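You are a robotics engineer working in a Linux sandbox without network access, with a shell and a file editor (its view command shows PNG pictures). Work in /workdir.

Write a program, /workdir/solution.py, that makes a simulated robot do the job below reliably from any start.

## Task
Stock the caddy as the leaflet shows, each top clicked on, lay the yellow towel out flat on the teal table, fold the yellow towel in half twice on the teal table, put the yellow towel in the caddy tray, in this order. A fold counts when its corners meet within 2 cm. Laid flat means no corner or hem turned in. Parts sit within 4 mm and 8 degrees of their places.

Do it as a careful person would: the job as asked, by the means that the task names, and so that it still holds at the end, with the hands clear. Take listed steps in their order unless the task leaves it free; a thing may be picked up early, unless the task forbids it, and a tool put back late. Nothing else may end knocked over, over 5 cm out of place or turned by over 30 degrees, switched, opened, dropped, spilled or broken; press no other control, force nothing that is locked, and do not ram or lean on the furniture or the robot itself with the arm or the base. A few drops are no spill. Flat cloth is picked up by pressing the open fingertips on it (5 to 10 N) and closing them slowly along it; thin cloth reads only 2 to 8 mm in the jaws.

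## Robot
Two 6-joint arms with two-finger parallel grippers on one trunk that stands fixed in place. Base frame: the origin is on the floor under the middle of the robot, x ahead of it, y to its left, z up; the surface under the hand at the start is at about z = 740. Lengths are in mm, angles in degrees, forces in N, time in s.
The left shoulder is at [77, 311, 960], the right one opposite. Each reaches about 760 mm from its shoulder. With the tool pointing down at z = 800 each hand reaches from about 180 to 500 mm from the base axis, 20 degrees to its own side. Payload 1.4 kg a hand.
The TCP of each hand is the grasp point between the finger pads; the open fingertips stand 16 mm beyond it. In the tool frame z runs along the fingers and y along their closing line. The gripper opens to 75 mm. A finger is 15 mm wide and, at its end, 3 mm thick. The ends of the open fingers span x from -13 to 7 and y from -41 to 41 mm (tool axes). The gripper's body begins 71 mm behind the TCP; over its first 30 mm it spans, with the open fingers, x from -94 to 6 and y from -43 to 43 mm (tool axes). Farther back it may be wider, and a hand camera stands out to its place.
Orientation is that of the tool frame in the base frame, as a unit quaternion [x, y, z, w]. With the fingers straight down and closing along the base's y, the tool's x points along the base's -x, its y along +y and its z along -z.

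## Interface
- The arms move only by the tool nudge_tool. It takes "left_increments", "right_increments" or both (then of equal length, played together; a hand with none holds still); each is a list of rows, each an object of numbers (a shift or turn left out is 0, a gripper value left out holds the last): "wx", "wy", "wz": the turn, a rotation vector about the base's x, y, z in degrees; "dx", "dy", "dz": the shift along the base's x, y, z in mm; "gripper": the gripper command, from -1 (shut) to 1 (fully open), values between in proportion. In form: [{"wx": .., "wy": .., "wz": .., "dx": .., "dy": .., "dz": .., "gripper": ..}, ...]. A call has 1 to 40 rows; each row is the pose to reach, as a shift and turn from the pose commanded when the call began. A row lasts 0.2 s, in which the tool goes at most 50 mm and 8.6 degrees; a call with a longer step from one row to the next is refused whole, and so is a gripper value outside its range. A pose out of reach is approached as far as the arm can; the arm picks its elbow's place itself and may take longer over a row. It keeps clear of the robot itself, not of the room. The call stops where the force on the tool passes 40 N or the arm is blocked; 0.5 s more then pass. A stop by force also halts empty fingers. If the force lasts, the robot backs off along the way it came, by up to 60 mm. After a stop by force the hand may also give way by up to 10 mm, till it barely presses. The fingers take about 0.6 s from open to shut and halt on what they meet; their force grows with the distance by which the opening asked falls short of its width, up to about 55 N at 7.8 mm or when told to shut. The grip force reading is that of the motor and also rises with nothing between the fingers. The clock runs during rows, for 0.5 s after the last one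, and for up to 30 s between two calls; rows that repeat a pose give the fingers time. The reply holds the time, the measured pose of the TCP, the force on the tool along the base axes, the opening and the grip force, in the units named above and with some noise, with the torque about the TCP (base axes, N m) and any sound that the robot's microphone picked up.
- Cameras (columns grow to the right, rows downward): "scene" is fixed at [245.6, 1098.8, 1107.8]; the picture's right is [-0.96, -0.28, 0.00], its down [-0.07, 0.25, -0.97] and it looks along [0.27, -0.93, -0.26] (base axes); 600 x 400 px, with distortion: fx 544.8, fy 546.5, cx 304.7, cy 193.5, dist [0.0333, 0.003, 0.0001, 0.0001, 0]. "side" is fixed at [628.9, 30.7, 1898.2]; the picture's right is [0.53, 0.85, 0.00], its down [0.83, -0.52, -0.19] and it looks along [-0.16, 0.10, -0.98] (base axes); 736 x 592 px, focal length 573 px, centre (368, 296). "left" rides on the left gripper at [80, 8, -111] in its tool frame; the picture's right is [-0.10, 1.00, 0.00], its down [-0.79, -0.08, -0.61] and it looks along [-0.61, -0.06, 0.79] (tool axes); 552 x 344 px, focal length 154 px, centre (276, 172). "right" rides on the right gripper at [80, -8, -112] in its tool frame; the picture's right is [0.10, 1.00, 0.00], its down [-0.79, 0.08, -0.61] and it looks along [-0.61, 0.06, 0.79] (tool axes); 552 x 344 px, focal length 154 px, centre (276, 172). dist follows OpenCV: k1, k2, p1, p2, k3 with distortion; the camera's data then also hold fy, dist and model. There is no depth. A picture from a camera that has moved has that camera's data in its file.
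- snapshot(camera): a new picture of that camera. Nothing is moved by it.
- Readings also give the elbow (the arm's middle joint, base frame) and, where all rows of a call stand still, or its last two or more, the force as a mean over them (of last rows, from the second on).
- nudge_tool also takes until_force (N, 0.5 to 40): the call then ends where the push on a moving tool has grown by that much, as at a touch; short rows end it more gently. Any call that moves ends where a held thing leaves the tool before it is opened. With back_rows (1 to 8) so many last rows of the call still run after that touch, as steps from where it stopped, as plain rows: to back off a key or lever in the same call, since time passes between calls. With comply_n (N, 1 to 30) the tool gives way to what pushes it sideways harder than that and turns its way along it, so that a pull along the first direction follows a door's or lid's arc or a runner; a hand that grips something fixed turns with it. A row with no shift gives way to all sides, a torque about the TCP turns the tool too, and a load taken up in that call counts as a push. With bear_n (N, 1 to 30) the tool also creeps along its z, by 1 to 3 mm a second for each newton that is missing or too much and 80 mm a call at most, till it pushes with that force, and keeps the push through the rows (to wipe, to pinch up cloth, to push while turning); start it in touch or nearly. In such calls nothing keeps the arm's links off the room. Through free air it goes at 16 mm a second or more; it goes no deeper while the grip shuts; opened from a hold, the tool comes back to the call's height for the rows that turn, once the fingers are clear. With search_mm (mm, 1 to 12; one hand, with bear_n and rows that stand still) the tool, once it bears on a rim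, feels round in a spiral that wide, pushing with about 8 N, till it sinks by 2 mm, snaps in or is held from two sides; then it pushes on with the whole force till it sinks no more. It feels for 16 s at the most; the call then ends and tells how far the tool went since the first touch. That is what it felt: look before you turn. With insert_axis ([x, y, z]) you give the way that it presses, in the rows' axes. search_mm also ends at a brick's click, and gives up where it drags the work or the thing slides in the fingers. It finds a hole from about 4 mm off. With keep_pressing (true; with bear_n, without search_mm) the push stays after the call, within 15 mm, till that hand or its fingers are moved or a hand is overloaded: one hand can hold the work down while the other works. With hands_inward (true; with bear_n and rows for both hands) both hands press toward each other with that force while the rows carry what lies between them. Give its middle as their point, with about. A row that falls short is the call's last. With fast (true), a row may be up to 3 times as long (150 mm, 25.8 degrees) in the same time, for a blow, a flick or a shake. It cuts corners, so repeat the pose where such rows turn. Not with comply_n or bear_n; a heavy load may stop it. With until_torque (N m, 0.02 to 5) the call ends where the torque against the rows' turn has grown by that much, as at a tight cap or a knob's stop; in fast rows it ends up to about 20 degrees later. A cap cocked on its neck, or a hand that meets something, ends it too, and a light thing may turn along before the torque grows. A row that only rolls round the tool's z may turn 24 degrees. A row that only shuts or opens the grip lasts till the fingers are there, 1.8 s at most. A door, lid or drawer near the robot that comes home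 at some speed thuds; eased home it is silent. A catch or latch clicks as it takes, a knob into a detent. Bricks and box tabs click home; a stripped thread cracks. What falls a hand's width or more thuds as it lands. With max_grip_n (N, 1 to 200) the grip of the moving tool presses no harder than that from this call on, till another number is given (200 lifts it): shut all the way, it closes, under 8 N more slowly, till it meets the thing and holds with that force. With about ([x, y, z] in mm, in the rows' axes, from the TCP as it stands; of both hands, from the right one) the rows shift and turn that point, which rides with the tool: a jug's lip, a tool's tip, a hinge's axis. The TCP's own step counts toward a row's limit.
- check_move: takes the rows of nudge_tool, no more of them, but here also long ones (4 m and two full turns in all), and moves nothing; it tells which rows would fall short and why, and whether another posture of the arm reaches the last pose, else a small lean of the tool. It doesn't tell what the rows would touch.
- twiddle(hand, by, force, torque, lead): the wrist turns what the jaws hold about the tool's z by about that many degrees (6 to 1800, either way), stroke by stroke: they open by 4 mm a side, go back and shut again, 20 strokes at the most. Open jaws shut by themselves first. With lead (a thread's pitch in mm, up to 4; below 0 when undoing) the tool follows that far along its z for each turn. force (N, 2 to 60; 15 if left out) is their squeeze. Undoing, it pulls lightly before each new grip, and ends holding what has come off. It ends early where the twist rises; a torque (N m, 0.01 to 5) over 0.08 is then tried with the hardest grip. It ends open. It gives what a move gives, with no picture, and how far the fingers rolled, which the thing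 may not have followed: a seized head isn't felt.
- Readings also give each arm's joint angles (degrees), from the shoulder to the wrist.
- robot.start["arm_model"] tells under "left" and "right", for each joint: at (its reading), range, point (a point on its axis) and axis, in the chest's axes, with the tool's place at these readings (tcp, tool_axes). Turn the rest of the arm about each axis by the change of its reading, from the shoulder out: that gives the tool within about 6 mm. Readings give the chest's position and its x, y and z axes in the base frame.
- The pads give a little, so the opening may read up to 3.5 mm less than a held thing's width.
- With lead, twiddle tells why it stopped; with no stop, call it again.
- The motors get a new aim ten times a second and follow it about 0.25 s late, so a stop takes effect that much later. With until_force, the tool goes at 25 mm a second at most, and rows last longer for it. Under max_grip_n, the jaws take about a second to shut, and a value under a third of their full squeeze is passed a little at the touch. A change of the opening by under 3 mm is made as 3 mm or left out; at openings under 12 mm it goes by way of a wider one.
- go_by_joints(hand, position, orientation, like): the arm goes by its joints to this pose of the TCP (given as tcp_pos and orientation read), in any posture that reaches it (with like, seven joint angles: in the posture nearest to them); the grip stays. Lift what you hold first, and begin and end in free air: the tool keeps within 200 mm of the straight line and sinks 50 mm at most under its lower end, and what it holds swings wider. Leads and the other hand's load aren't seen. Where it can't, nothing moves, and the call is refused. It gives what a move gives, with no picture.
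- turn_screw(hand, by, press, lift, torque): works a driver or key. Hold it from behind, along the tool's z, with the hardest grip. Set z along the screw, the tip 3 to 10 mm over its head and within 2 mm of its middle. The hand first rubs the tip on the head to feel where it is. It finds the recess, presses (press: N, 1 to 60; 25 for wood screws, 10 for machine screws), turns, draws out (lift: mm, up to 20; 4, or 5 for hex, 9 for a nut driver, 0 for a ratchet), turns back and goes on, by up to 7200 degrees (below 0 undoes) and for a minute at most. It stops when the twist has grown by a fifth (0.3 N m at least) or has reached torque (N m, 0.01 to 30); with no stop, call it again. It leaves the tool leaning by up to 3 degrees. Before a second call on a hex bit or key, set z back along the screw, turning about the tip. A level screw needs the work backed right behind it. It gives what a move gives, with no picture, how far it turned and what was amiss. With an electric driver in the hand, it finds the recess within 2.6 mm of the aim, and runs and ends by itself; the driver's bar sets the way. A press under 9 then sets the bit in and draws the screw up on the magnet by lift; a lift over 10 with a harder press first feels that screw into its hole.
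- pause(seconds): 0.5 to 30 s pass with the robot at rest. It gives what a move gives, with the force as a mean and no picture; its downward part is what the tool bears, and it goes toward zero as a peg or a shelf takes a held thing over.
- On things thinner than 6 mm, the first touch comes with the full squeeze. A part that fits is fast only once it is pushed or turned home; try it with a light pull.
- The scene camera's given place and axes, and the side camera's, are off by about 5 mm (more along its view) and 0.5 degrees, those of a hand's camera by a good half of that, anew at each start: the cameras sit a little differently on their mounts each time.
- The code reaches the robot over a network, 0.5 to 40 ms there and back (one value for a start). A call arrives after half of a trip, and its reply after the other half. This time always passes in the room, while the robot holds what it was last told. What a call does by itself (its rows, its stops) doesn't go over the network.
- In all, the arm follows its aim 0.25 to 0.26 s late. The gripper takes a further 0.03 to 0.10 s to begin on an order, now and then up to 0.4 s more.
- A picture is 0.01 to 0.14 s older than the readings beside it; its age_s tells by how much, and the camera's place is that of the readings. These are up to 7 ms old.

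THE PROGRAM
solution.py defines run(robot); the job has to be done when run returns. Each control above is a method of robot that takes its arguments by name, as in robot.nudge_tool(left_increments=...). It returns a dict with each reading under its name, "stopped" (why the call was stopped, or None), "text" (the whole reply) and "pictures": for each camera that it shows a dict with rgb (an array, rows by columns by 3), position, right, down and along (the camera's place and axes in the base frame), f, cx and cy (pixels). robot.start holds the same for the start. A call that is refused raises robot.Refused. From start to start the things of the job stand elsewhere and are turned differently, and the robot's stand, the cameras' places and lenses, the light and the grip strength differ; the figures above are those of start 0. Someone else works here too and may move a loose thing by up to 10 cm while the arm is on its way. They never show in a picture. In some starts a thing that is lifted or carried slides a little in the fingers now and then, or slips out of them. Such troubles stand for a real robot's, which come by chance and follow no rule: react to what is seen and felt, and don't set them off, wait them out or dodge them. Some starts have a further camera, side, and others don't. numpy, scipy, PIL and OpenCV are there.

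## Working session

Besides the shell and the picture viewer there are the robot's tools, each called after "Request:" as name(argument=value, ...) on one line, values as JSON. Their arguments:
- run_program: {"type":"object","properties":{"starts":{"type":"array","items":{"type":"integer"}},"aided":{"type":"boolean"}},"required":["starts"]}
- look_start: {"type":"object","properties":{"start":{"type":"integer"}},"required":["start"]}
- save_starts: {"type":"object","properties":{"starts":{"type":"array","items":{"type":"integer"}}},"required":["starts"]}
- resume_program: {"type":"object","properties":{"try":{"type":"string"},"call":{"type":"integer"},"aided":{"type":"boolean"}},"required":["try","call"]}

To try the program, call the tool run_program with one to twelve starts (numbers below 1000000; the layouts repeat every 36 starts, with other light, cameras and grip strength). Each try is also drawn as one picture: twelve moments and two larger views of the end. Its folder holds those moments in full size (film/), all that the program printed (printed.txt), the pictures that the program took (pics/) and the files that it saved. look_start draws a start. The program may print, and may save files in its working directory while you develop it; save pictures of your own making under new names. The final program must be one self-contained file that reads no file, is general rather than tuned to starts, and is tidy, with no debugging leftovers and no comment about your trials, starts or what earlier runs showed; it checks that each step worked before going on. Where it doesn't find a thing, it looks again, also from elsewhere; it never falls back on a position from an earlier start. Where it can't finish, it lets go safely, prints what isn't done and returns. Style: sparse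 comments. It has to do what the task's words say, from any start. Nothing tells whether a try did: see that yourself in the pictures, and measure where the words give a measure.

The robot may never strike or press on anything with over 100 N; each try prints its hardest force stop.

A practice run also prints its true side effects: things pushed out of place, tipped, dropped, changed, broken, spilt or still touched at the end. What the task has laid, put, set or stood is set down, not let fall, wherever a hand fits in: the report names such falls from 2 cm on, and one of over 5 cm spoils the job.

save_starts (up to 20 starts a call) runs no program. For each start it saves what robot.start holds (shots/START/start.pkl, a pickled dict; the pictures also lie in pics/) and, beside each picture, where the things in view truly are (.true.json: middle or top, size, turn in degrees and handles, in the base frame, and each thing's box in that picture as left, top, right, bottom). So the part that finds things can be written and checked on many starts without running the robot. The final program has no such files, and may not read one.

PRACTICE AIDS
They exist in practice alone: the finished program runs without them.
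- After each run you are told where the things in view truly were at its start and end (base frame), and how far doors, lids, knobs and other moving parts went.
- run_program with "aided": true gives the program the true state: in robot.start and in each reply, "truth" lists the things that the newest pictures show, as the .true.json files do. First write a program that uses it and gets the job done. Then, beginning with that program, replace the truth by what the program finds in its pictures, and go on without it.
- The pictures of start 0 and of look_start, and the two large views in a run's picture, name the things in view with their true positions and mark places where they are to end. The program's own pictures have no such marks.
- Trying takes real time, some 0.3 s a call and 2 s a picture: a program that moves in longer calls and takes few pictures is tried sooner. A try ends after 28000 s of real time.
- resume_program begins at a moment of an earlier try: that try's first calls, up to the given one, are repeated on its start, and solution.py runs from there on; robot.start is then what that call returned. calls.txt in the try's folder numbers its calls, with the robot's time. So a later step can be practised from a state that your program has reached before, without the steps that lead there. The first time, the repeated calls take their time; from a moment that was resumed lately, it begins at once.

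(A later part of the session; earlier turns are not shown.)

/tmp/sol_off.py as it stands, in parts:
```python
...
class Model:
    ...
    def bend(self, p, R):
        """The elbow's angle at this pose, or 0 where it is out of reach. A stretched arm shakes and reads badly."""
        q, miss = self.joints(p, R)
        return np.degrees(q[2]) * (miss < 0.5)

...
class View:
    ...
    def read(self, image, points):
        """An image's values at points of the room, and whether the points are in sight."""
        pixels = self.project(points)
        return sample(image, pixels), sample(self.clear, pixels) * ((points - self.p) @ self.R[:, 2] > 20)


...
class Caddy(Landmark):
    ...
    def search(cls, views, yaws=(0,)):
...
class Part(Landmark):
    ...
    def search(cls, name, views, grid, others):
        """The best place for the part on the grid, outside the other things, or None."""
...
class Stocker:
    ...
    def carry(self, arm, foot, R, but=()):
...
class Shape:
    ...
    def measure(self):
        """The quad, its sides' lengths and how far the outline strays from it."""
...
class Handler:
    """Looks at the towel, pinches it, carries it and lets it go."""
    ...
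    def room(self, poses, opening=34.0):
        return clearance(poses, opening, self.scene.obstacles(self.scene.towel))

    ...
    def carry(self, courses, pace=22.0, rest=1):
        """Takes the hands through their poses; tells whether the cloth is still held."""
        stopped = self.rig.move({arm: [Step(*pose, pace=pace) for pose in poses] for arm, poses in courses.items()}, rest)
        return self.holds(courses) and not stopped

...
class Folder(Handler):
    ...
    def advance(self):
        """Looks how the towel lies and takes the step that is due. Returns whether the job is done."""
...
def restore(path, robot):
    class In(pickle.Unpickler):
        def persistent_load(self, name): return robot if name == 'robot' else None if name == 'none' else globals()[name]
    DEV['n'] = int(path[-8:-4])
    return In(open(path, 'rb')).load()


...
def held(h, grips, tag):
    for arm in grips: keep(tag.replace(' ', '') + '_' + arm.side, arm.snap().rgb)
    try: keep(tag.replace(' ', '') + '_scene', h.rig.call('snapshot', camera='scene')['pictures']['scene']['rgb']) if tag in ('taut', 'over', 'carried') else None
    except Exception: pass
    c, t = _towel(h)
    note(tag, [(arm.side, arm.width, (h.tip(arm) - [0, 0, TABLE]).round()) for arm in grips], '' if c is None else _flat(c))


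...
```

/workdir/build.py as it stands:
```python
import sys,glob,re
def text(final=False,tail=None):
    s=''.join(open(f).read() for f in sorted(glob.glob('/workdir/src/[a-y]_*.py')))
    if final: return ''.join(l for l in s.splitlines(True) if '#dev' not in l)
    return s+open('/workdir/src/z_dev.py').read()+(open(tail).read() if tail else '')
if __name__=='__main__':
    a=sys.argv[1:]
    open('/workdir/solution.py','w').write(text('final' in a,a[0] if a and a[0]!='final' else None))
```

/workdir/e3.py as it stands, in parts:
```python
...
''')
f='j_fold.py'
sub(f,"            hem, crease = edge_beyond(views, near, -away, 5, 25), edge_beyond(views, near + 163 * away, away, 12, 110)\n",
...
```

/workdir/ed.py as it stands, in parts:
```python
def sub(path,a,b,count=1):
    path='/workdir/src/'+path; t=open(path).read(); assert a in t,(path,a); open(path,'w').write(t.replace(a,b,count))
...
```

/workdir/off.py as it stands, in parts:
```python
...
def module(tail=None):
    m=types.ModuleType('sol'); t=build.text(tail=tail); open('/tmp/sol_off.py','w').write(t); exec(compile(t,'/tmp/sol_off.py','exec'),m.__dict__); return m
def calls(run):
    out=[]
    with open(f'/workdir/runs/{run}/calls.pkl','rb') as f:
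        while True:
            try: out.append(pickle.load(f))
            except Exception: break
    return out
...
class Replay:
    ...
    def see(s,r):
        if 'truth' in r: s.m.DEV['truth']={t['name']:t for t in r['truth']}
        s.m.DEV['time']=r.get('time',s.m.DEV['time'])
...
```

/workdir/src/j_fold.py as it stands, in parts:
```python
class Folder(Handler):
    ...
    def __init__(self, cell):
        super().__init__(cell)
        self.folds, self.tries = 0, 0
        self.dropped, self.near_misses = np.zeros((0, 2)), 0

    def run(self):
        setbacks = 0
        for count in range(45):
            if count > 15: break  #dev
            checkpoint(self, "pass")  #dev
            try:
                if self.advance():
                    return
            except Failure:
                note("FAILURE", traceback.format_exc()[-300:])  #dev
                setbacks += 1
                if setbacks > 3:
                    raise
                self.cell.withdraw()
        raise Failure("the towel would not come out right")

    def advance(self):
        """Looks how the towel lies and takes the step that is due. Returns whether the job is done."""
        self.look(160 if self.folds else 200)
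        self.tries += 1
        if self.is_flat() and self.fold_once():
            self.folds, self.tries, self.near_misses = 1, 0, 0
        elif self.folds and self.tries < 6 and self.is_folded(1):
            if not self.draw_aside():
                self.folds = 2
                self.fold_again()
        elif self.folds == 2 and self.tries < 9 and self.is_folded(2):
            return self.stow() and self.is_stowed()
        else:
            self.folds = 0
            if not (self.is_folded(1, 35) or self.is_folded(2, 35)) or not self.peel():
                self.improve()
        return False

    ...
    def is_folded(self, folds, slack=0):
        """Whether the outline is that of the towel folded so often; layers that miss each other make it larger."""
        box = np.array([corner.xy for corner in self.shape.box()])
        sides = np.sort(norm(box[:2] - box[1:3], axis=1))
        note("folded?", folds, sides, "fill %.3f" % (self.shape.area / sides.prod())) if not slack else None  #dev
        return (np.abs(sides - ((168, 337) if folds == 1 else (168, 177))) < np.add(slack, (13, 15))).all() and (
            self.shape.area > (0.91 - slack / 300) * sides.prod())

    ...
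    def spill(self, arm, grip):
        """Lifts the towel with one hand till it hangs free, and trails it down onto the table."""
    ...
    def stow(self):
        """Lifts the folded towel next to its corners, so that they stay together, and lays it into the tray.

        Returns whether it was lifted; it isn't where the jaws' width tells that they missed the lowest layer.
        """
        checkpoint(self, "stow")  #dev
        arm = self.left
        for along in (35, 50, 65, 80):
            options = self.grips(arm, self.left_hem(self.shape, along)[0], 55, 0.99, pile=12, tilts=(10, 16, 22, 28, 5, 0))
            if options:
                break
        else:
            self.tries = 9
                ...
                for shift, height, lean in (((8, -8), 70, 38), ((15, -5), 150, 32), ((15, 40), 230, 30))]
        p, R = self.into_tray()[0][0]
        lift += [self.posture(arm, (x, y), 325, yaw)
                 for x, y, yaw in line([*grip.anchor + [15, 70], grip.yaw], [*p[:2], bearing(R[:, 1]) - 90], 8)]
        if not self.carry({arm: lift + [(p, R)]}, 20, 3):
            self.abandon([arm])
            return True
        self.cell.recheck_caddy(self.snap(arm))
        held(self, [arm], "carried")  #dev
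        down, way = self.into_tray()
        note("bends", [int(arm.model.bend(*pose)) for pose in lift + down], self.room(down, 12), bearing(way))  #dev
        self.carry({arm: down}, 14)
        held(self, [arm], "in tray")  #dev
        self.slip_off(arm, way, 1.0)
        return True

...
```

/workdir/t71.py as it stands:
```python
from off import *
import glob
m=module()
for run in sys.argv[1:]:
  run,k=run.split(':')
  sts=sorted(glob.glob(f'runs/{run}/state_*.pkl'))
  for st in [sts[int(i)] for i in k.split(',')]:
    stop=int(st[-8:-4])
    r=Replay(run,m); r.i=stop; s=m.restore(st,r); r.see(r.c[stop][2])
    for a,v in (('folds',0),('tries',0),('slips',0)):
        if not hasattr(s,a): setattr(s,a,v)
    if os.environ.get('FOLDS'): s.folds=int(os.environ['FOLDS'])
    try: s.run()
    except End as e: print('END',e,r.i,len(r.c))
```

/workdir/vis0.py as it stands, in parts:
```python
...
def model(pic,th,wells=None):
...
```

```bash
cd /workdir && python3 t77.py '035*' '036*' '037*' '038*' '040*' | awk '{print}' | sed 's/y-hem.*z *[0-9]* *[0-9]* *[0-9]* *[0-9]* w/ w/' | sort -t S -k2 -n | cut -c1-120
```

```text
038_290  t 5 b55 x308  w 12.7 [ 0.3 -1.8  3.6] F 4.9 12.7 z 7 15 14 48
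038_290  t10 b55 x309  w 24.8 [-0.6 20.1 10.9] F 0.8 10.8 z 6 14 20 45
038_290  t10 b55 x316  w 10.8 [ 1.5 -0.4  5.2] F 5.5 10.8 z 6 10 42 45
038_292  t10 b55 x357  w 12.2 [ 4.1 -1.4  5.7] F 4.2 12.2 z 8 15 14 45
038_292  t10 b55 x363  w 10.5 [ 2.9 -0.1  7.2] F 4.0 10.5 z 6 17 22 46
038_292  t16 b55 x354  w 11.8 [ 2.3 -3.1  4.2] F 4.2 11.8 z 8 14 14 44
038_300  t10 b55 x332  w 11.4 [ 4.4  0.2  4.6] F 4.6 11.0 z 8 11 39 38
038_300  t10 b55 x340  w 10.3 [ 2.8 -0.4  4.9] F 4.9 10.3 z 5 12 37 35
038_300  t16 b55 x332  w 10.6 [ 2.1 -3.4  5.5] F 5.4 10.6 z 9 15 30 42
038_301  t10 b55 x344  w 14.8 [ 1.2 16.3 11.9] F 1.5 12.0 z 6 15 16 47
038_301  t10 b55 x346  w 11.8 [ 2.2 -1.0  4.4] F 4.8 11.8 z 9 17 20 49
038_301  t10 b55 x349  w 10.6 [ 4.0 -0.8  7.0] F 5.2 10.6 z 6 17 26 50
038_304  t10 b55 x351  w 29.0 [ 0.6 21.0 12.1] F 0.5  9.2 z13 16 18 45
038_304  t10 b55 x353  w 10.8 [ 2.6 -1.1  6.5] F 4.7 10.8 z 5 13 27 44
038_304  t10 b55 x356  w 11.0 [ 3.0 -1.5  5.9] F 4.5 11.0 z 8 18 18 46
038_304  t16 b55 x353  w 11.5 [ 1.4 -2.7  4.5] F 4.5 11.5 z 4 14 15 41
038_306  t10 b55 x342  w 11.2 [ 2.3  0.9  7.5] F 3.1 11.2 z12 15 23 54
038_306  t10 b55 x346  w 11.4 [ 4.6 -1.3  6.1] F 5.4 11.2 z 9 14 20 51
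038_306  t10 b55 x353  w 17.4 [ 4.1 11.4 14.0] F 0.0 10.9 z 6 20 27 50
038_308  t10 b55 x361  w 30.7 [-3.2 19.4 12.2] F 1.9 10.3 z 5 11 25 48
038_308  t10 b55 x364  w 10.8 [ 4.1 -1.6  4.4] F 5.4 10.7 z 8 13 26 48
038_308  t16 b55 x362  w 10.9 [ 0.8  0.0  3.8] F 4.2 10.8 z 6  8 19 47
038_310  t10 b55 x317  w  9.0 [ 2.2 -5.0  7.7] F 4.3  8.8 z12 17 29 51
038_310  t10 b55 x327  w 10.4 [ 0.4 -1.9  5.1] F 4.6 10.4 z 9 11 22 49
038_310  t10 b55 x329  w 10.4 [ 1.0 -0.9  4.7] F 5.1 10.4 z 8  7 18 48
038_310  t10 b55 x335  w 10.4 [ 1.3  0.0  4.3] F 4.3 10.4 z 9  2 22 49
038_310  t16 b55 x314  w  9.6 [ 0.2 -2.6  6.2] F 4.0  9.6 z12 18 29 48
038_315  t10 b55 x346  w 11.2 [ 3.4 -0.8  5.5] F 5.2 11.2 z 6 13 28 51
038_315  t10 b55 x351  w 10.8 [ 5.3 -0.1  4.9] F 4.3 10.8 z 5 14 31 50
038_315  t10 b55 x351  w 11.2 [ 5.9 -0.3  5.5] F 4.3 11.2 z 5 11 47 50
038_316  t16 b55 x364  w 10.8 [ 6.5 -1.7  8.0] F 4.2 10.8 z 7 18 30 55
038_316  t22 b55 x361  w 12.9 [ 6.4 -3.7 10.6] F 5.3 12.7 z 6  5  4 37
038_321  t10 b55 x343  w 12.4 [ 4.9 13.7 12.9] F 0.8  8.4 z13 14 24 47
038_321  t10 b55 x345  w 14.3 [ 3.9 16.0 13.3] F 1.1 11.1 z 5 11 18 47
038_321  t10 b55 x346  w 10.8 [ 3.5 -0.3  4.9] F 5.1 10.8 z 7 11 45 47
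040_339  t10 b55 x302  w  9.4 [ 1.4 -2.4  7.1] F 2.1  9.0 z 9 21 22 54
036_262  t10 b55 x363  w 10.5 [ 5.3  0.7  5.2] F 5.7 10.5 z10 19 28 54  9.7  9.4 S 10
036_255  t10 b55 x325  w 10.9 [ 2.2 -0.1  4.8] F 4.0 10.9 z 6 19 28 55 10.1  9.8 S 11
036_269  t10 b55 x308  w 11.0 [ 3.6 -0.0  5.0] F 4.8 11.0 z 8 21 27 52 10.3 10.1 S 11
040_346  t10 b55 x347  w 10.5 [ 4.2  1.6  3.8] F 5.3 10.5 z 7 22 27 53 10.2  9.9 S 11
035_234  t10 b55 x362  w 10.9 [ 4.2  1.1  5.5] F 3.9 10.9 z 8 14 26 50 10.4 10.0 S 12
036_253  t10 b55 x342  w 10.4 [ 3.0  0.5  5.4] F 3.7 10.4 z 6 15 20 48  9.9  9.6 S 12
036_257  t10 b55 x320  w 10.9 [ 2.6  0.2  3.9] F 4.8 10.7 z 7 19 28 50 10.0  9.7 S 12
036_266  t10 b55 x327  w 11.0 [ 5.5 -2.6  7.7] F 5.1 11.0 z 9 20 26 50 10.3  9.9 S 12
037_275  t10 b55 x320  w 10.8 [ 2.3 -2.0  5.7] F 4.6 10.8 z 8 16 21 55 10.0 10.0 S 12
040_351  t10 b55 x339  w 10.8 [ 5.2 -0.1  6.6] F 4.6 10.8 z 9 20 33 56 10.3 10.0 S 12
035_223  t10 b55 x336  w 11.1 [ 1.8 -0.8  4.5] F 5.0 10.8 z 6 14 29 47 10.3 10.3 S 13
035_243  t10 b55 x360  w 10.7 [ 6.0 -1.2  5.5] F 2.7 10.6 z 8 15 27 53 10.1 10.0 S 13
036_261  t10 b55 x320  w 10.8 [ 2.9 -0.6  5.8] F 5.7 10.8 z 5 20 27 52 10.2  9.9 S 13
037_271  t10 b55 x362  w 10.9 [ 3.2  1.0  5.2] F 4.3 10.5 z 8 19 29 50 10.1 10.1 S 13
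037_287  t10 b55 x356  w 10.9 [ 5.0  0.5  5.1] F 4.8 10.9 z 7 17 29 52 10.1 10.1 S 13
040_340  t10 b55 x323  w 11.0 [ 3.4 -1.4  4.2] F 3.3 11.0 z10 21 30 54 10.1  9.9 S 13
040_342  t10 b55 x348  w 12.0 [ 2.9  0.7  4.2] F 4.0 12.0 z 5 16 30 43 11.5 11.5 S 13
036_258  t10 b55 x337  w 10.4 [ 3.2 -2.5  6.4] F 5.1 10.4 z10 16 25 51  9.8  9.5 S 14
037_285  t10 b55 x303  w 10.8 [ 0.9 -1.3  3.8] F 3.9 10.5 z 5 31 17 45 10.2  9.9 S 14
038_321  t16 b55 x340  w 11.6 [ 2.8 -2.2  5.1] F 2.7 11.6 z 7 16 17 46 10.5 10.0 S 14 w 12.4 [ 6.2 10.7 20.8] F23.4 12.2
040_326  t10 b55 x343  w 11.0 [ 3.2 -1.8  5.3] F 5.6 11.0 z 8 16 28 52 10.4 10.2 S 14
040_337  t10 b55 x327  w 10.5 [ 1.9 -2.9  6.3] F 5.3 10.5 z 7 14 23 50 10.2 10.0 S 14
040_328  t10 b55 x362  w 10.8 [ 3.6 -0.0  6.4] F 4.6 10.5 z 8 15 47 27 10.2 10.0 S 15
040_357  t16 b55 x356  w 10.6 [ 5.3 -0.5  5.8] F 4.6 10.6 z 8  9 43 54  9.9  9.9 S 15
035_246  t10 b55 x355  w 10.8 [ 3.0 -0.4  5.7] F 3.8 10.5 z 8 16 26 50 10.2  9.9 S 16
036_263  t10 b55 x351  w 10.8 [ 3.0 -1.4  4.5] F 6.2 10.8 z 3 15 15 45 10.1 10.1 S 16
037_277  t16 b55 x356  w 10.9 [ 5.8 -2.9  6.8] F 4.7 10.9 z 7 17 22 51 10.3  9.9 S 16
037_283  t10 b55 x345  w 10.5 [ 4.8 -2.6  5.4] F 4.5 10.4 z 8 14 44 53 10.0 10.0 S 16
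040_336  t10 b55 x346  w 10.8 [ 3.1 -1.3  5.4] F 5.7 10.8 z 8 11 25 49 10.4 10.2 S 16
035_228  t10 b55 x358  w 11.0 [ 5.6 -1.7  4.9] F 3.7 10.6 z 7 17 21 43 10.6 10.3 S 17
035_236  t10 b55 x353  w  9.4 [ 4.3 -1.3  6.1] F 6.3  9.4 z 5 28 34 44  9.1  9.1 S 17
037_284  t10 b55 x353  w  9.2 [ 2.1  0.1  5.8] F 5.2  8.9 z 8  9 18 49  8.9  8.9 S 17
038_315  t16 b55 x339  w 11.2 [ 3.2  0.5  3.9] F 5.2 11.2 z 7 13 25 50 10.5 10.1 S 17 w 11.5 [ 8.2 14.5 18.4] F16.3 11.2
038_301  t16 b55 x341  w 11.8 [-0.6 -1.5  4.0] F 5.3 11.8 z 6 13 19 44 10.9 10.4 S 18
038_290  t 5 b55 x306  w 18.9 [-1.9 19.2 12.9] F 0.5 12.2 z 7 15 17 49 11.1 10.5 S 19
038_292  t10 b55 x351  w 11.8 [ 2.9  1.5  5.6] F 4.0 11.8 z 9 15 16 46 10.6 10.1 S 19
038_304  t16 b55 x348  w 10.3 [ 2.6 -3.3  6.0] F 4.4 10.3 z15 13 12 41  9.9  9.9 S 19
037_286  t10 b55 x341  w 10.8 [ 3.4 -0.9  7.4] F 5.2 10.8 z 5 17 31 49 10.2 10.0 S 20
038_300  t16 b55 x327  w 10.6 [ 2.0 -2.2  5.4] F 4.4 10.6 z 8 18 26 44 10.6 10.3 S 20 w 14.4 [10.2  8.9 19.4] F27.0 14.1
040_339  t 5 b55 x301  w 10.5 [ 1.1 -1.9  6.3] F 5.9 10.5 z 7  8 16 53 10.1  9.9 S 20
035_231  t10 b55 x342  w 11.2 [ 0.4 -2.4  6.1] F 4.2 10.9 z 4 20 17 49 10.2  9.9 S 21
036_260  t10 b55 x316  w 10.8 [ 3.9 -2.0  6.5] F 4.4 10.8 z 8 12 22 49 10.3 10.1 S 21
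038_306  t10 b55 x337  w 11.7 [ 2.5 -2.5  6.1] F 4.2 11.7 z10 14 20 51 10.7 10.4 S 21 w  9.9 [ 9.9 20.7 18.5] F18.6  9.6
038_308  t16 b55 x361  w 24.1 [-2.6 16.5 13.6] F 1.8  9.8 z 3 11 20 43  8.9  8.8 S 21
035_220  t10 b55 x335  w 11.2 [ 2.4 -3.1  6.6] F 4.3 10.9 z 4 17 26 46 10.2 10.2 S 22
035_229  t10 b55 x326  w 10.7 [ 2.6 -3.1  5.0] F 4.2 10.7 z 3 16 25 50 10.0 10.0 S 22
035_238  t10 b55 x321  w 11.0 [ 1.4 -2.9  6.5] F 4.9 11.0 z 3 18 47 48 10.3  9.9 S 22
040_344  t10 b55 x350  w 10.3 [ 4.4 -2.4  7.8] F 5.1 10.3 z 3 13 22 51  9.5  9.1 S 22
036_252  t10 b55 x337  w 10.4 [ 6.8 -3.4  7.5] F 7.5 10.4 z 7 16 26 49  9.6  9.6 S 26
037_279  t10 b55 x346  w  9.1 [ 2.4  0.5  4.5] F 5.1  8.7 z11 17 23 42  8.4  8.4 S 34
037_274  t10 b55 x326  w 11.2 [ 1.0  0.5  4.3] F 3.8 10.5 z 7 14 20 46  9.3  9.0 S 44
037_256  t10 b55 x344  w  8.6 [ 1.5 -0.6  5.7] F 2.4  8.6 z 5 11 17 48  8.4  8.4 S115
```

```bash
cd /workdir && cat > t90.py <<'E'
from off import *
import re
for run in sys.argv[1:]:
    L=open(f'runs/{run}/notes.txt').read()
    n=int(re.findall(r'\[(\d+) [^\]]*\] carried',L)[-1]); c=calls(run)
    print(run,[(c[i][0][:4],len(c[i][1].get('left_increments',[])),round(c[i][2].get('left_grip_width',0),1),int(c[i][2]['left_tcp_pos'][2]-740),int(c[i][2]['left_tcp_pos'][1])) for i in range(n-8,n+2) if c[i][0]!='snapshot'])
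E
python3 t90.py 037_start274 040_start344 036_start252 036_start262 040_start340 040_start357 037_start279 036_start258
```

```text
037_start274 [('nudg', 6, 62.9, 56, -166), ('nudg', 23, 11.2, 28, -190), ('nudg', 5, 10.5, 34, -189), ('nudg', 40, 9.6, 337, 135), ('nudg', 6, 9.3, 288, 134), ('nudg', 31, 9.0, 35, 244)]
040_start344 [('nudg', 6, 65.7, 57, -153), ('nudg', 24, 10.3, 34, -173), ('nudg', 6, 10.3, 39, -173), ('nudg', 40, 9.9, 340, 277), ('nudg', 12, 9.5, 284, 396), ('nudg', 31, 9.1, 32, 506)]
036_start252 [('nudg', 6, 63.2, 52, -152), ('nudg', 23, 10.4, 24, -182), ('nudg', 5, 10.4, 28, -179), ('nudg', 40, 9.6, 333, 282), ('nudg', 6, 9.6, 281, 286), ('nudg', 31, 9.6, 36, 394)]
036_start262 [('nudg', 6, 63.0, 57, -157), ('nudg', 24, 10.5, 29, -177), ('nudg', 6, 10.5, 35, -176), ('nudg', 40, 9.9, 339, 220), ('nudg', 13, 9.7, 286, 340), ('nudg', 31, 9.4, 30, 457)]
040_start340 [('nudg', 6, 66.0, 58, -158), ('nudg', 24, 11.0, 22, -186), ('nudg', 5, 11.0, 29, -186), ('nudg', 40, 10.1, 316, 236), ('nudg', 5, 10.1, 280, 235), ('nudg', 31, 9.9, 38, 342)]
040_start357 [('nudg', 6, 10.6, 34, -193), ('nudg', 40, 10.1, 321, 185), ('nudg', 5, 9.9, 284, 184), ('paus', 0, 9.9, 284, 184), ('paus', 0, 9.9, 284, 184), ('nudg', 31, 9.9, 35, 296)]
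037_start279 [('nudg', 6, 63.1, 54, -163), ('nudg', 23, 9.1, 25, -183), ('nudg', 6, 8.7, 31, -181), ('nudg', 40, 8.4, 337, 236), ('nudg', 12, 8.4, 285, 336), ('nudg', 31, 8.4, 42, 449)]
036_start258 [('nudg', 6, 63.6, 52, -168), ('nudg', 24, 10.4, 20, -196), ('nudg', 6, 10.4, 26, -195), ('nudg', 40, 9.8, 317, 235), ('nudg', 5, 9.8, 282, 234), ('nudg', 31, 9.5, 36, 343)]
```

```bash
cd /workdir && python3 - <<'E'
from ed import *
sub('j_fold.py','''        self.folds, self.tries = 0, 0
''','''        self.folds, self.tries, self.restarts = 0, 0, 0
''')
sub('j_fold.py','for count in range(45):\n            if count > 15: break  #dev\n','for _ in range(60):\n')
sub('j_fold.py','''        elif self.folds and self.tries < 6 and self.is_folded(1):
''','''        elif self.folds and self.tries < 6 and self.is_folded(1) and self.shape.measure()[2] < 20:
''')
sub('j_fold.py','''        held(self, [arm], "carried")  #dev
''','''        held(self, [arm], "carried")  #dev
        if arm.width < self.FOUR_LAYERS - 0.15 and self.restarts < 2:
            self.folds, self.restarts = 0, self.restarts + 1
            self.carry({arm: lift[:2:-1]}, 20)
            self.spill(arm, grip)
            return False
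''')
sub('j_fold.py','''        Returns whether it was lifted; it isn't where the jaws' width tells that they missed the lowest layer.
''','''        The jaws' width tells where they miss the lowest layer (it is gripped anew) or lose it on the way
        (it goes back onto the table, to be folded anew). Returns whether it may be in the tray.
''')
E
timeout 300 python3 t71.py 040_start344:-1 2>&1 | tail -12 | cut -c1-200; python3 - <<'E'
import re,glob
# the stray at half states that were accepted, also where no quad was found
import numpy as np
v=[]
for run in glob.glob('/workdir/runs/03[4-8]*')+glob.glob('/workdir/runs/04*'):
    L=open(run+'/notes.txt').read().splitlines()
    for i,l in enumerate(L[:-2]):
        if 'folded? 1' in l and ('agrees' in L[i+1] or 'fold again' in L[i+1]): v.append(float(re.search(r'stray (\S+)',L[i-1])[1]))
print(len(v),np.sort(v)[-12:])
E
```

```text
END diverged at 263: nudge_tool vs snapshot 263 282
124 [13.07 13.41 14.19 15.11 15.49 16.07 17.36 17.41 18.17 18.49 21.25 22.96]
```

```bash
cd /workdir && sed -i "s/('slips',0)/('restarts',0)/" t71.py && timeout 300 python3 t71.py 040_start344:-2 2>&1 | tail -8 | cut -c1-200; cat > t91.py <<'E'
# the way back from the tray, with a robot that just follows
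from off import *
import glob
m=module(); run=sys.argv[1]
st=sorted(glob.glob(f'runs/{run}/state_*.pkl'))[-2]; stop=int(st[-8:-4])
r=Replay(run,m); r.i=stop; s=m.restore(st,r); r.see(r.c[stop][2]); s.restarts=0
carry=m.Handler.carry; n=[0]
def c(self,courses,*a):
    n[0]+=1
    for arm,poses in courses.items(): print('carry',n[0],[tuple(np.int32(p-[0,0,740]).tolist()) for p,R in poses],'room %.0f'%self.room(poses),[int(arm.model.bend(*p)) for p in poses])
    return carry(self,courses,*a) if n[0]==1 else True
m.Handler.carry=c; m.Handler.let_go=lambda *a:print('let go')
print(s.advance(),s.folds,s.restarts,s.last)
E
python3 t91.py 040_start344 | tail -6 | cut -c1-330
```

```text
[261 401s 1r] folded? 1 [171.3 182. ] fill 0.926
[261 401s 1r] folded? 2 [171.3 182. ] fill 0.926
[264 407s 1r] agrees [0. 0.]
[264 407s 1r] take left yaw -3 tilt 10 al 1.00 bite 55 [ 348.7 -122.1] moved [2.1 2.1] angle 177 true 1 at [-31.8  -4.   10. ]
[266 415s 1r] shut [(10.3, array([ 4.4, -2.4,  7.8]), np.float64(5.1))]
[268 416s 1r] taken [('left', 10.3, array([ 350., -177.,   15.]))] (326 -175 51) (325 -154 22) (325 -154 13) (344 -157 3)
[273 428s 1r] carried [('left', 9.5, array([375., 392., 265.]))] (344 377 292) (345 404 288) (345 408 283) (360 415 263)
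END diverged at 275: snapshot vs nudge_tool 275 282
carry 1 [(357, -172, 83), (364, -171, 164), (364, -126, 244), (361, -97, 339), (364, -28, 340), (366, 39, 341), (368, 109, 341), (371, 178, 341), (372, 248, 341), (374, 318, 341), (376, 388, 341), (375, 389, 286)] room 83 [84, 66, 60, 52, 51, 55, 62, 66, 70, 70, 67, 83]
[273 428s 1r] carried [('left', 9.5, array([375., 392., 265.]))] (344 377 292) (345 404 288) (345 408 283) (360 415 263)
carry 2 [(376, 388, 341), (374, 318, 341), (372, 248, 341), (371, 178, 341), (368, 109, 341), (366, 39, 341), (364, -28, 340), (361, -97, 339)] room 142 [67, 70, 70, 66, 62, 55, 51, 52]
carry 3 [(350, -137, 215), (348, -133, 363), (345, -129, 469), (395, -161, 468), (396, -163, 361), (399, -108, 275), (402, -52, 186), (398, 5, 96), (398, 65, 24)] room 63 [55, 48, 56, 49, 56, 54, 48, 62, 83]
let go
False 0 1 [400. -55.]
```

```bash
cd /workdir && cp -r src src_v040 && python3 build.py final && python3 -m py_compile solution.py && wc solution.py && grep -n "note(\|checkpoint\|DEV\|traceback\|show(\|held(\|truth\|keep(\|variant\|pickle\|open(" solution.py; grep -n "#" solution.py; awk 'length>135' solution.py | wc -l; awk 'length>125' solution.py | wc -l; cat > lint.py <<'E'
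# undefined and unused names in solution.py
import ast,builtins,re,symtable
src=open('solution.py').read(); tree=ast.parse(src)
top=symtable.symtable(src,'s','exec'); defined={s.get_name() for s in top.get_symbols() if s.is_assigned() or s.is_imported() or s.is_namespace()}
def walk(t):
    for s in t.get_symbols():
        if s.is_global() and s.is_referenced() and s.get_name() not in defined and not hasattr(builtins,s.get_name()): print('undefined',t.get_name(),s.get_name())
    for c in t.get_children(): walk(c)
walk(top)
for n in ast.walk(tree):
    if isinstance(n,(ast.FunctionDef,ast.ClassDef)) and not n.name.startswith('__') and len(re.findall(r'\b%s\b'%n.name,src))<2: print('unused def',n.name)
    if isinstance(n,ast.FunctionDef):
        loads={x.id for x in ast.walk(n) if isinstance(x,ast.Name) and isinstance(x.ctx,ast.Load)}
        for x in ast.walk(n):
            if isinstance(x,ast.Name) and isinstance(x.ctx,ast.Store) and x.id not in loads and x.id!='_': print('unused local',n.name,x.id,x.lineno)
        for a in n.args.args:
            if a.arg not in loads and a.arg not in('self','cls'): print('unused arg',n.name,a.arg)
st={x.attr for x in ast.walk(tree) if isinstance(x,ast.Attribute) and isinstance(x.ctx,ast.Store)}; ld={x.attr for x in ast.walk(tree) if isinstance(x,ast.Attribute) and isinstance(x.ctx,ast.Load)}
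print('attrs never read',st-ld)
for n in ast.walk(tree):
    if isinstance(n,(ast.Module,ast.ClassDef)):
        for b in n.body:
            if isinstance(b,ast.Assign):
                for x in ast.walk(b.targets[0]):
                    if isinstance(x,ast.Name) and len(re.findall(r'\b%s\b'%x.id,src))<2: print('unused const',x.id)
E
python3 lint.py
```

```text
  2579  15877 129532 solution.py
94:    # Joint offsets, mount shift, mount turn, base shift, base tilt, sag of four joints per N m.
287:    # Ranges of red, blue and lightness.
1225:    # x, y, height, yaw, tilt and lean of the left hand and of the right hand.
2173:    # The fingertips' x, y and height from the tray's middle, and the hand's lean and tilt.
2
16
unused arg border view
unused local follow moved 963
unused local is_flat quad 2222
unused local draw_aside right 2440
attrs never read {'blunt'}
```

```bash
cd /workdir && grep -v "#dev" src/d_parts.py
```

```text
class Kind:
    """A turned part: its convex pieces as (radius, height) profiles, the shade, radius and height of its top,
    the shade and height of its side, how high over its foot the fingertips end, where between them it sits,
    and the heights between which its side has that shade."""

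    def __init__(self, pieces, top, side, tips, depth, band=(0, 40)):
        self.top, self.side, self.tips, self.depth = top, side, tips, depth
        (radii, heights), self.clouds = np.vstack(pieces).T, [rings(piece) for piece in pieces]
        self.radius, self.height = radii.max(), heights.max()
        levels = np.linspace(3, self.height - 3, 2 + int(self.height / 9))
        skin = rings([*zip(np.interp(levels, heights, radii), levels), (0.5 * top[1], top[2]), (0.9 * top[1], top[2])], 12)
        on_top = np.arange(len(skin)) >= 12 * len(levels)
        self.skin, self.normals = skin - self.height / 2 * UP, unit(unit(skin * [1, 1, 0]) + 1.5 * on_top[:, None] * UP)
        self.band = ~on_top & (skin[:, 2] > band[0]) & (skin[:, 2] < band[1])

    def grasp(self, R):
        """The TCP's place, counted from the foot, for a tool in this attitude. A flat one takes it with the very tips."""
        lowest, flat = min((R @ [x, 0, TIP])[2] for x in (-8, 5)), R[2, 2] > -0.65
        return np.r_[-(R @ [-1, 0, self.depth + 6 * flat])[:2], self.tips + 3.3 * flat - lowest]

    def shown(self, views, middles, axes, caddy):
        """For parts with these middles and axes: how much of them the views show in the right shade, and in all."""
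        first = unit(np.cross(axes, [0.01, 0, 1]))
        frames = np.stack([first, np.cross(axes, first), axes], axis=1)
        points, hits, total = middles[:, None] + self.skin @ frames, 0.0, 1e-6
        for view in views:
            (values, seen), rays = view.read(blur(np.dstack([view.shade(self.side[0]), view.shade(self.top[0])]), 1), points), view.p - points
            area = seen * np.maximum((rays * (self.normals @ frames)).sum(2), 0) / norm(rays, axis=2) ** 3 * (caddy.gap(points) > 0)
            hits, total = hits + (area * np.where(self.band, values[..., 0], values[..., 1])).sum(1), total + area.sum(1)
        return hits, total


KINDS = {
    "bottle": Kind([[(19.9, 0), (19.9, 70), (17, 76.5), (9, 81.5)], [(8, 81.5), (8, 97.3)]],
                   ("white", 17, 80), ("navy", 38), 38, 0, (19, 68)),
    "tin": Kind([[(25.6, 0), (25.6, 38.5), (24.8, 39.7)]], ("cream", 23, 39), ("green", 10), 21, 6),
    "applicator": Kind([[(24, 0), (24, 25), (23, 28.3)], [(6.5, 28.3), (6.5, 38)]], ("grey", 22, 29), ("orange", 10), 17, 10, (0, 20)),
    "cap": Kind([[(11.3, 0), (11.3, 17.5), (10.3, 19.2)]], ("purple", 11, 16), ("purple", 10), 3, 8),
    "lid": Kind([[(29.3, 0), (29.3, 11), (28.5, 12.2)]], ("green", 29, 11), ("green", 7), 2, 11),
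    "grip": Kind([[(12.7, 0), (14.6, 21), (14.6, 24.5), (12.5, 26.6)]], ("black", 14, 20), ("black", 13), 9, 4),
}


def silhouette(view, kind, origin, axes):
    """Points of a part's outline, their outward normals in the picture and their weights."""
    clouds = [cloud @ axes.T + origin for cloud in kind.clouds]
    hulls = []
    for cloud in clouds:
        pixels = view.project(cloud)
        order = cv2.convexHull(np.float32(pixels), returnPoints=False).ravel()
        along = np.roll(pixels[order], -1, 0) - pixels[order]
        hulls.append((cloud[order], pixels[order], unit(np.c_[along[:, 1], -along[:, 0]]), norm(along, axis=1)))
    pieces = []
    for hull in hulls:
        corners, _, normals, lengths = hull
        counts = np.clip(lengths / 2.5, 1, 15).astype(int)
        edge = np.repeat(np.arange(len(counts)), counts)
        share = np.concatenate([(np.arange(count) + 0.5) / count for count in counts])
        points = corners[edge] + share[:, None] * (np.roll(corners, -1, 0) - corners)[edge]
        outside = view.sees(points)
        for other in hulls:
            if other is not hull:
                outside &= ((view.project(points)[:, None] - other[1]) * other[2]).sum(2).max(1) > 1
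        pieces.append((points[outside], normals[edge][outside], np.minimum(lengths / counts / 2.5, 1)[edge][outside]))
    return [np.concatenate(column) for column in zip(*pieces)]


def match_outline(view, points, normals, trust, span):
    found, size = find_edges(view.rgb, view.project(points), normals, span)
    good = (size > 6) & (sample(view.clear, found + 2 * normals) > 0.9)
    return points, normals, found, trust * good


class Part(Landmark):
    """A part with its foot at a height over the table. It stands upright, or else slants toward a bearing."""

    def __init__(self, name, xy, foot=0.0, toward=None, slant=0.0):
        super().__init__(xy)
        self.name, self.kind, self.foot, self.toward = name, KINDS[name], foot, toward
        self.axes = np.eye(3) if self.upright else swung(np.eye(3), -heading(toward), slant)

    @property
    def upright(self):
        return self.toward is None

    @property
    def origin(self):
        return at_height(self.pose, self.foot)

    def clouds(self):
        return [cloud @ self.axes.T + self.origin for cloud in self.kind.clouds]

    def grasp(self, R):
        return self.origin + self.axes @ self.kind.grasp(self.axes.T @ R)

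    def outline(self, view):
        outline = silhouette(view, self.kind, self.origin, self.axes)
        shown = outline[0][:, 2] > TABLE + Caddy.BLOCK + 1 if self.foot and self.axes[2, 2] > 0.1 else slice(None)
        return [column[shown] for column in outline]

    def match(self, view, span):
        points, normals, trust = self.outline(view)
        near = np.clip((480 - norm(self.origin - view.p)) / 300, 0, 0.6)
        return match_outline(view, points, normals, trust * near * self.upright, span)

    def refine(self, views, spans=(4, 3, 2, 2)):
        """Fits the place to the outline in the views; returns the share of the outline that is matched."""
        for span in spans:
            H, g, hits, count = 0.02 * np.eye(2), np.zeros(2), 0, 0
            for view in views:
                match = match_outline(view, *self.outline(view), span)
                miss, weight, gradient, _ = equations(view, *match, 0.35 * span)
                J = gradient[:, :2]
                H, g = H + J.T @ (J * weight[:, None]), g + J.T @ (weight * miss)
                hits, count = np.add((hits, count), support(view, match))
            self.pose[:2] -= np.linalg.solve(H, g)
        self.first = self.pose.copy()
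        return hits / max(count, 15)

    def likeness(self, view, caddy):
        """The share of the part that has its right shade in the view."""
        middle = self.origin + self.kind.height / 2 * self.axes[:, 2]
        return np.divide(*self.kind.shown([view], middle[None], self.axes[None, :, 2], caddy))[0]

    def gap(self, points):
        offset, half = (points - self.origin) @ self.axes, self.kind.height / 2
        return np.maximum(norm(offset[..., :2], axis=-1) - self.kind.radius, np.abs(offset[..., 2] - half) - half)

    @classmethod
    def search(cls, name, views, grid, others):
        """The best place for the part on the grid, outside the other things, or None."""
        kind, distance = KINDS[name], norm(grid.patch(60), axis=2)
        shade, radius, height = kind.top
        top = grid.average(views, lambda view: view.shade(shade), height, 0.05)[0]
        side = grid.average(views, lambda view: view.shade(kind.side[0]), kind.side[1], 0.05, kind.radius)[0]
        teal = grid.average(views, lambda view: view.teal, 0, 0.05)[0]
        score = (mean_under(top, distance < radius - 1) * (0.5 + mean_under(side, distance < 6))
                 - mean_under(top, (distance > radius + 4) & (distance < radius + 12)) / (1 + (shade != kind.side[0]))
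                 - mean_under(teal, distance < kind.radius - 3))
        score *= np.minimum(4 * mean_under(teal, (distance > kind.radius + 4) & (distance < kind.radius + 25)), 1)
        score[np.min([norm(grid.xy - view.model.base[:2], axis=2) for view in views], axis=0) > 760] = 0
        for other in others:
            score[other.gap(grid.points(0)) < kind.radius - 6] = 0
        found = []
        while len(found) < 3 and score.max() > 0.45:
            xy, best = grid.best(score)
            near = sorted(views, key=lambda view: norm(view.p - at_height(xy, 0)))[:8]
            tries = [cls(name, xy + shift) for shift in ((0, 0), (-6, 0), (6, 0), (0, -6), (0, 6))]
            matched, part = max(((part.refine(near), part) for part in tries), key=lambda item: item[0])
            found.append((best * matched * (matched > 0.4), part))
            score[(norm(grid.xy - xy, axis=2) < 25) | (score < found[-1][0])] = 0
        best, part = max(found, key=lambda item: item[0], default=(0, None))
        return part if best > 0.28 else None

    @classmethod
    def fallen(cls, name, views, xy, caddy):
        """The part round that place, lying on the table or lodged in the caddy, as its shades show it; or None."""
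        kind, random, spread = KINDS[name], np.random.default_rng(0), np.repeat([14, 1], 3)

        def fit(pose, shares):
            poses = np.tile(pose, (3000 if shares[0] == 1 else 1000, 1))
            for share in shares:
                poses = poses + share * spread * random.standard_normal(poses.shape)
                lying = (np.abs(caddy.local(poses[:, :3])[:, :2]) > Caddy.HALF).any(1)
                poses[lying, 2], poses[lying, 5] = TABLE + kind.radius, 0
                poses[:, 3:] = unit(poses[:, 3:])
                hits, shown = kind.shown(views, poses[:, :3], poses[:, 3:], caddy)
                best = np.argsort(0.4 * shown - hits)[:40]
                poses = np.tile(poses[best], (25, 1))
            axis = unit(poses[:8, 3:].mean(0))
            foot = poses[:8, :3].mean(0) - kind.height / 2 * axis
            part, agreed = cls(name, foot, foot[2] - TABLE, bearing(axis), np.degrees(np.arccos(axis[2]))), (hits / shown)[best[0]]
            matched = part.refine(views)
            return (hits - 0.4 * shown)[best[0]] * matched, agreed, poses[0], part

        shares = (1, 0.3, 0.25, 0.2, 0.15, 0.1, 0.07, 0.05, 0.03)
        first = fit(np.r_[at_height(xy, 35), 0, 0, 0], shares)
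        _, agreed, _, part = max(first, fit(first[2] * np.repeat([1, -1], 3), shares[2:]), key=lambda item: item[0])
        return part if agreed > 0.5 else None


class Held:
    """A part in the jaws, with its pose in the tool frame and its looks there."""

    def __init__(self, part, view):
        self.name, self.kind, (p, R) = part.name, part.kind, view.tool()
        self.origin, self.axes = (part.origin - p) @ R, R.T @ part.axes
        self.looks = np.log(blur(view.rgb, 0.7) + 8)

    def pose(self, tool):
        return tool[0] + tool[1] @ self.origin, tool[1] @ self.axes

    def cover(self, view, mask, value, grow=0):
        for cloud in self.kind.clouds:
            paint(mask, view.project_tool(cloud @ self.axes.T + self.origin), value, grow)

    def has_slid(self, view):
        mask, looks, costs = np.zeros_like(view.clear), np.log(blur(view.rgb, 0.7) + 8), []
        self.cover(view, mask, 1)
        rows, columns = np.nonzero(mask * cv2.erode(view.clear, np.ones((13, 1))))
        for shift in range(-12, 13):
            change = looks[np.clip(rows + shift, 0, len(looks) - 1), columns] - self.looks[rows, columns]
            costs.append(np.minimum(norm(change - np.median(change, axis=0), axis=1), 0.5).mean())
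        return min(costs[11:14]) - min(costs) > 0.02 or min(costs) > 0.4

    def fit(self, view, moved):
        """Fits a slide and a turn in the jaws to the outline; returns the share of it that is matched, and the pose."""
        tool, firmness = view.tool(), np.diag(np.array([2.0, 0.6, 8.0, np.radians(3)]) ** -2)
        slide = np.column_stack([np.cross([0, 1, 0], self.axes[:, 2]), [0, 1, 0], self.axes[:, 2]])
        for span in (4, 3, 3, 2, 2, 2):
            swing = turn([0, moved[3], 0])
            origin, axes = swing @ self.origin + slide @ moved[:3], swing @ self.axes
            match = match_outline(view, *silhouette(view, self.kind, tool[0] + tool[1] @ origin, tool[1] @ axes), span)
            miss, weight, gradient, _ = equations(view, *match, 0.35 * span)
            J = np.c_[gradient @ tool[1] @ slide, (gradient * np.cross(tool[1][:, 1], match[0] - tool[0])).sum(1)]
            moved = moved - np.linalg.solve(J.T @ (J * weight[:, None]) + firmness, J.T @ (weight * miss) + firmness @ moved)
        hits, count = support(view, match)
        return hits / max(count, 10) - 0.005 * moved @ firmness @ moved, origin, axes, moved

    def follow(self, view):
        """Keeps the pose up to date. Returns False where the part has slid and its outline isn't found."""
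        if not self.has_slid(view):
            return True
        fits = [self.fit(view, np.array([x, 0, z, 0.0])) for z in (0, -4, -8, -12) for x in (0, -4, 4)]
        matched, self.origin, self.axes, moved = max(fits, key=lambda fit: fit[0])
        self.looks = np.log(blur(view.rgb, 0.7) + 8)
        return matched > 0.55


class Heap:
    """The room that the towel takes up."""

    def __init__(self, outline, height=45.0):
        self.corners = cv2.convexHull(np.float32(outline))[:, 0].astype(float)
        along = unit(np.roll(self.corners, -1, 0) - self.corners)
        self.normals, self.height = np.c_[along[:, 1], -along[:, 0]], height

    def gap(self, points):
        beside = (points[..., :2] @ self.normals.T - (self.corners * self.normals).sum(1)).max(-1)
        return np.maximum(beside, points[..., 2] - TABLE - np.clip(3 - 0.4 * beside, 3, self.height))

    @classmethod
    def search(cls, views):
        grid = Grid((120, -800), (900, 700), 5)
        yellow, seen = grid.average(views, lambda view: view.shade("yellow"), 12, 0.02)
        count, labels, stats, _ = cv2.connectedComponentsWithStats(np.uint8((yellow > 0.5 * seen) & (seen > 0.3)))
        if count < 2 or stats[1:, 4].max() < 200:
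            return None
        return cls(grid.xy[labels == 1 + np.argmax(stats[1:, 4])])


class Leaflet(Landmark):
    """The leaflet's stand, a tent of card; its place is the middle of its front edge."""

    WIDTH, DEPTH, HEIGHT = 420.0, 193.0, 265.0

    def gap(self, points):
        x, y, z = np.moveaxis(self.local(points), -1, 0)
        across, rise = unit(np.array([self.HEIGHT, self.DEPTH / 2]))
        return np.maximum((np.abs(x - self.DEPTH / 2) - self.DEPTH / 2) * across + z * rise, np.abs(y) - self.WIDTH / 2)

    @classmethod
    def search(cls, views):
        grid = Grid((300, -400), (950, 900), 5)
        card = grid.average(views, lambda view: view.shade("white") + view.shade("grey") - view.teal, 0, 0.05)[0]
        patch, found = grid.patch(280), []
        for yaw in range(-40, 41, 2):
            x, beyond = patch @ heading(yaw), np.abs(patch @ heading(yaw + 90)) - cls.WIDTH / 2
            score = (2 * mean_under(card, (x > 0) & (x < 30) & (beyond < 0))
                     - mean_under(card, (x < 0) & (x > -25) & (beyond < 0))
                     - 0.3 * mean_under(card, (x > 0) & (x < 60) & (beyond > 0) & (beyond < 25)))
            found.append((*grid.best(score), yaw))
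        xy, score, yaw = max(found, key=lambda item: item[1])
        return cls(xy, np.radians(yaw)) if score > 1.35 else None
```

```bash
cd /workdir && grep -n "blunt\|moved" src/h_shape.py src/d_parts.py src/j_fold.py src/i_towel.py | cut -c1-170; awk 'length>125 {print FILENAME": "FNR": "$0}' solution.py | cut -c1-190; grep -n "Corner(" src/*.py ../workdir/geo.py | cut -c1-170
```

```text
src/h_shape.py:149:    def __init__(self, xy, edges, lengths=(0, 0), blunt=0.0, index=0):
src/h_shape.py:150:        self.xy, self.edges, self.lengths, self.blunt, self.index = xy, edges, lengths, blunt, index
src/d_parts.py:211:    def fit(self, view, moved):
src/d_parts.py:216:            swing = turn([0, moved[3], 0])
src/d_parts.py:217:            origin, axes = swing @ self.origin + slide @ moved[:3], swing @ self.axes
src/d_parts.py:221:            moved = moved - np.linalg.solve(J.T @ (J * weight[:, None]) + firmness, J.T @ (weight * miss) + firmness @ moved)
src/d_parts.py:223:        return hits / max(count, 10) - 0.005 * moved @ firmness @ moved, origin, axes, moved
src/d_parts.py:230:        matched, self.origin, self.axes, moved = max(fits, key=lambda fit: fit[0])
src/d_parts.py:231:        note("SLID", self.name, matched, moved * [1, 1, 1, 57.3])  #dev
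src/i_towel.py:172:            note("take", arm.side, "yaw", int(grip.yaw), "tilt", grip.tilt, "al", grip.aligned, "bite", grip.bite, grip.corner.xy, "moved", nearest.xy 
solution.py: 765:             (values, seen), rays = view.read(blur(np.dstack([view.shade(self.side[0]), view.shade(self.top[0])]), 1), points), view.p - points
solution.py: 766:             area = seen * np.maximum((rays * (self.normals @ frames)).sum(2), 0) / norm(rays, axis=2) ** 3 * (caddy.gap(points) > 0)
solution.py: 775:     "applicator": Kind([[(24, 0), (24, 25), (23, 28.3)], [(6.5, 28.3), (6.5, 38)]], ("grey", 22, 29), ("orange", 10), 17, 10, (0, 20)),
solution.py: 910:             part, agreed = cls(name, foot, foot[2] - TABLE, bearing(axis), np.degrees(np.arccos(axis[2]))), (hits / shown)[best[0]]
solution.py: 1193:             rows = {arm.side + "_increments": [self.row(arm, *item) for item in chunk[1:41]] for arm, chunk in chunks.items()}
solution.py: 1762:             fit = np.linalg.solve(J.T @ (J * trust[:, None]) + np.diag([1e-6, 600 * (trust.sum() + 2)]), J.T @ (trust * values))
solution.py: 1948:         steps = [Step(*self.pose(), pace=4), Step(*self.pose(), force=push * UP, rows=3), Step(*self.pose(), force=push * UP, rows=2)]
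solution.py: 2076:         self.rig.move({arm: [Step(*grip.pose(0, 0), 0.0, rows=2), Step(*grip.pose(14, 0), pace=7)] for arm, grip in grips.items()})
solution.py: 2151:         arm.move(Step(opened, R, opening, rows=3), Step(opened, R), Step(out, R, pace=6), Step(out + 60 * UP, R, pace=15), rest=0)
solution.py: 2174:     STOWING = [(55, -55, 270, 5, 15), (55, -74, 195, 5, 15), (15, -78, 160, 5, 10), (-35, -78, 125, 5, 5), (-48, -61, 103, 12, 0),
solution.py: 2352:         if good and self.steer(places(stations[:1]), 22, 3) and self.steer(places(stations[1:] + [((end, y), span, 7, 1)]), 20):
solution.py: 2374:             options.append((min(self.room(poses[4:] + [(poses[-1][0] + np.r_[25 * way, -7], poses[-1][1])]), 22), share, poses))
solution.py: 2409:             arches = {arm: self.turn_over(arm, grips[arm], goal + gap * away + [0, 7]) for arm, goal, gap in zip(grips, near, short)}
solution.py: 2422:             back = {arm: poses[first:6][::-1] + [grips[arm].pose(14, 0)] * (first == 0) for arm, (poses, _) in arches.items()}
solution.py: 2448:             if self.carry({self.right: [tip_pose(grip.anchor + t * shift, 12, grip.attitude(14 + 16 * t)) for t in (0.3, 0.6, 1)]}, 18):
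solution.py: 2492:             poses.append(max(options, key=lambda pose: min(self.left.model.bend(*pose), 45) + 4 * min(self.room([pose], 12), 12)))
src/h_shape.py:121:            found.append(Corner(meet if norm(meet - points[index]) < 7 else points[index], (onward, back),
src/h_shape.py:133:        return [Corner(points[k - 1], unit(points[[k, k - 2]] - points[k - 1])) for k in range(len(points))]
src/i_towel.py:38:        return Grip(Corner(xy, self.corner.edges), self.yaw, self.tilt, self.bite, self.pile, level or self.level)
src/j_fold.py:282:        return [Corner(xy + aside * across, [heading(bearing(across) + way * k) for k in (1, 179)])
src/j_fold.py:338:        return [Corner(corner.xy + along * hem, [heading(bearing(inward) + k) for k in (-89, 89)])]
src/j_fold.py:422:            grip = Grip(Corner(xy + [0, 20], (heading(-45), heading(-135))), 0, 20, 45)
../workdir/geo.py:15:    b=m.bearing(inward); return m.Corner(np.array(xy,float),(m.heading(b-89),m.heading(b+89)),(80,80))
```

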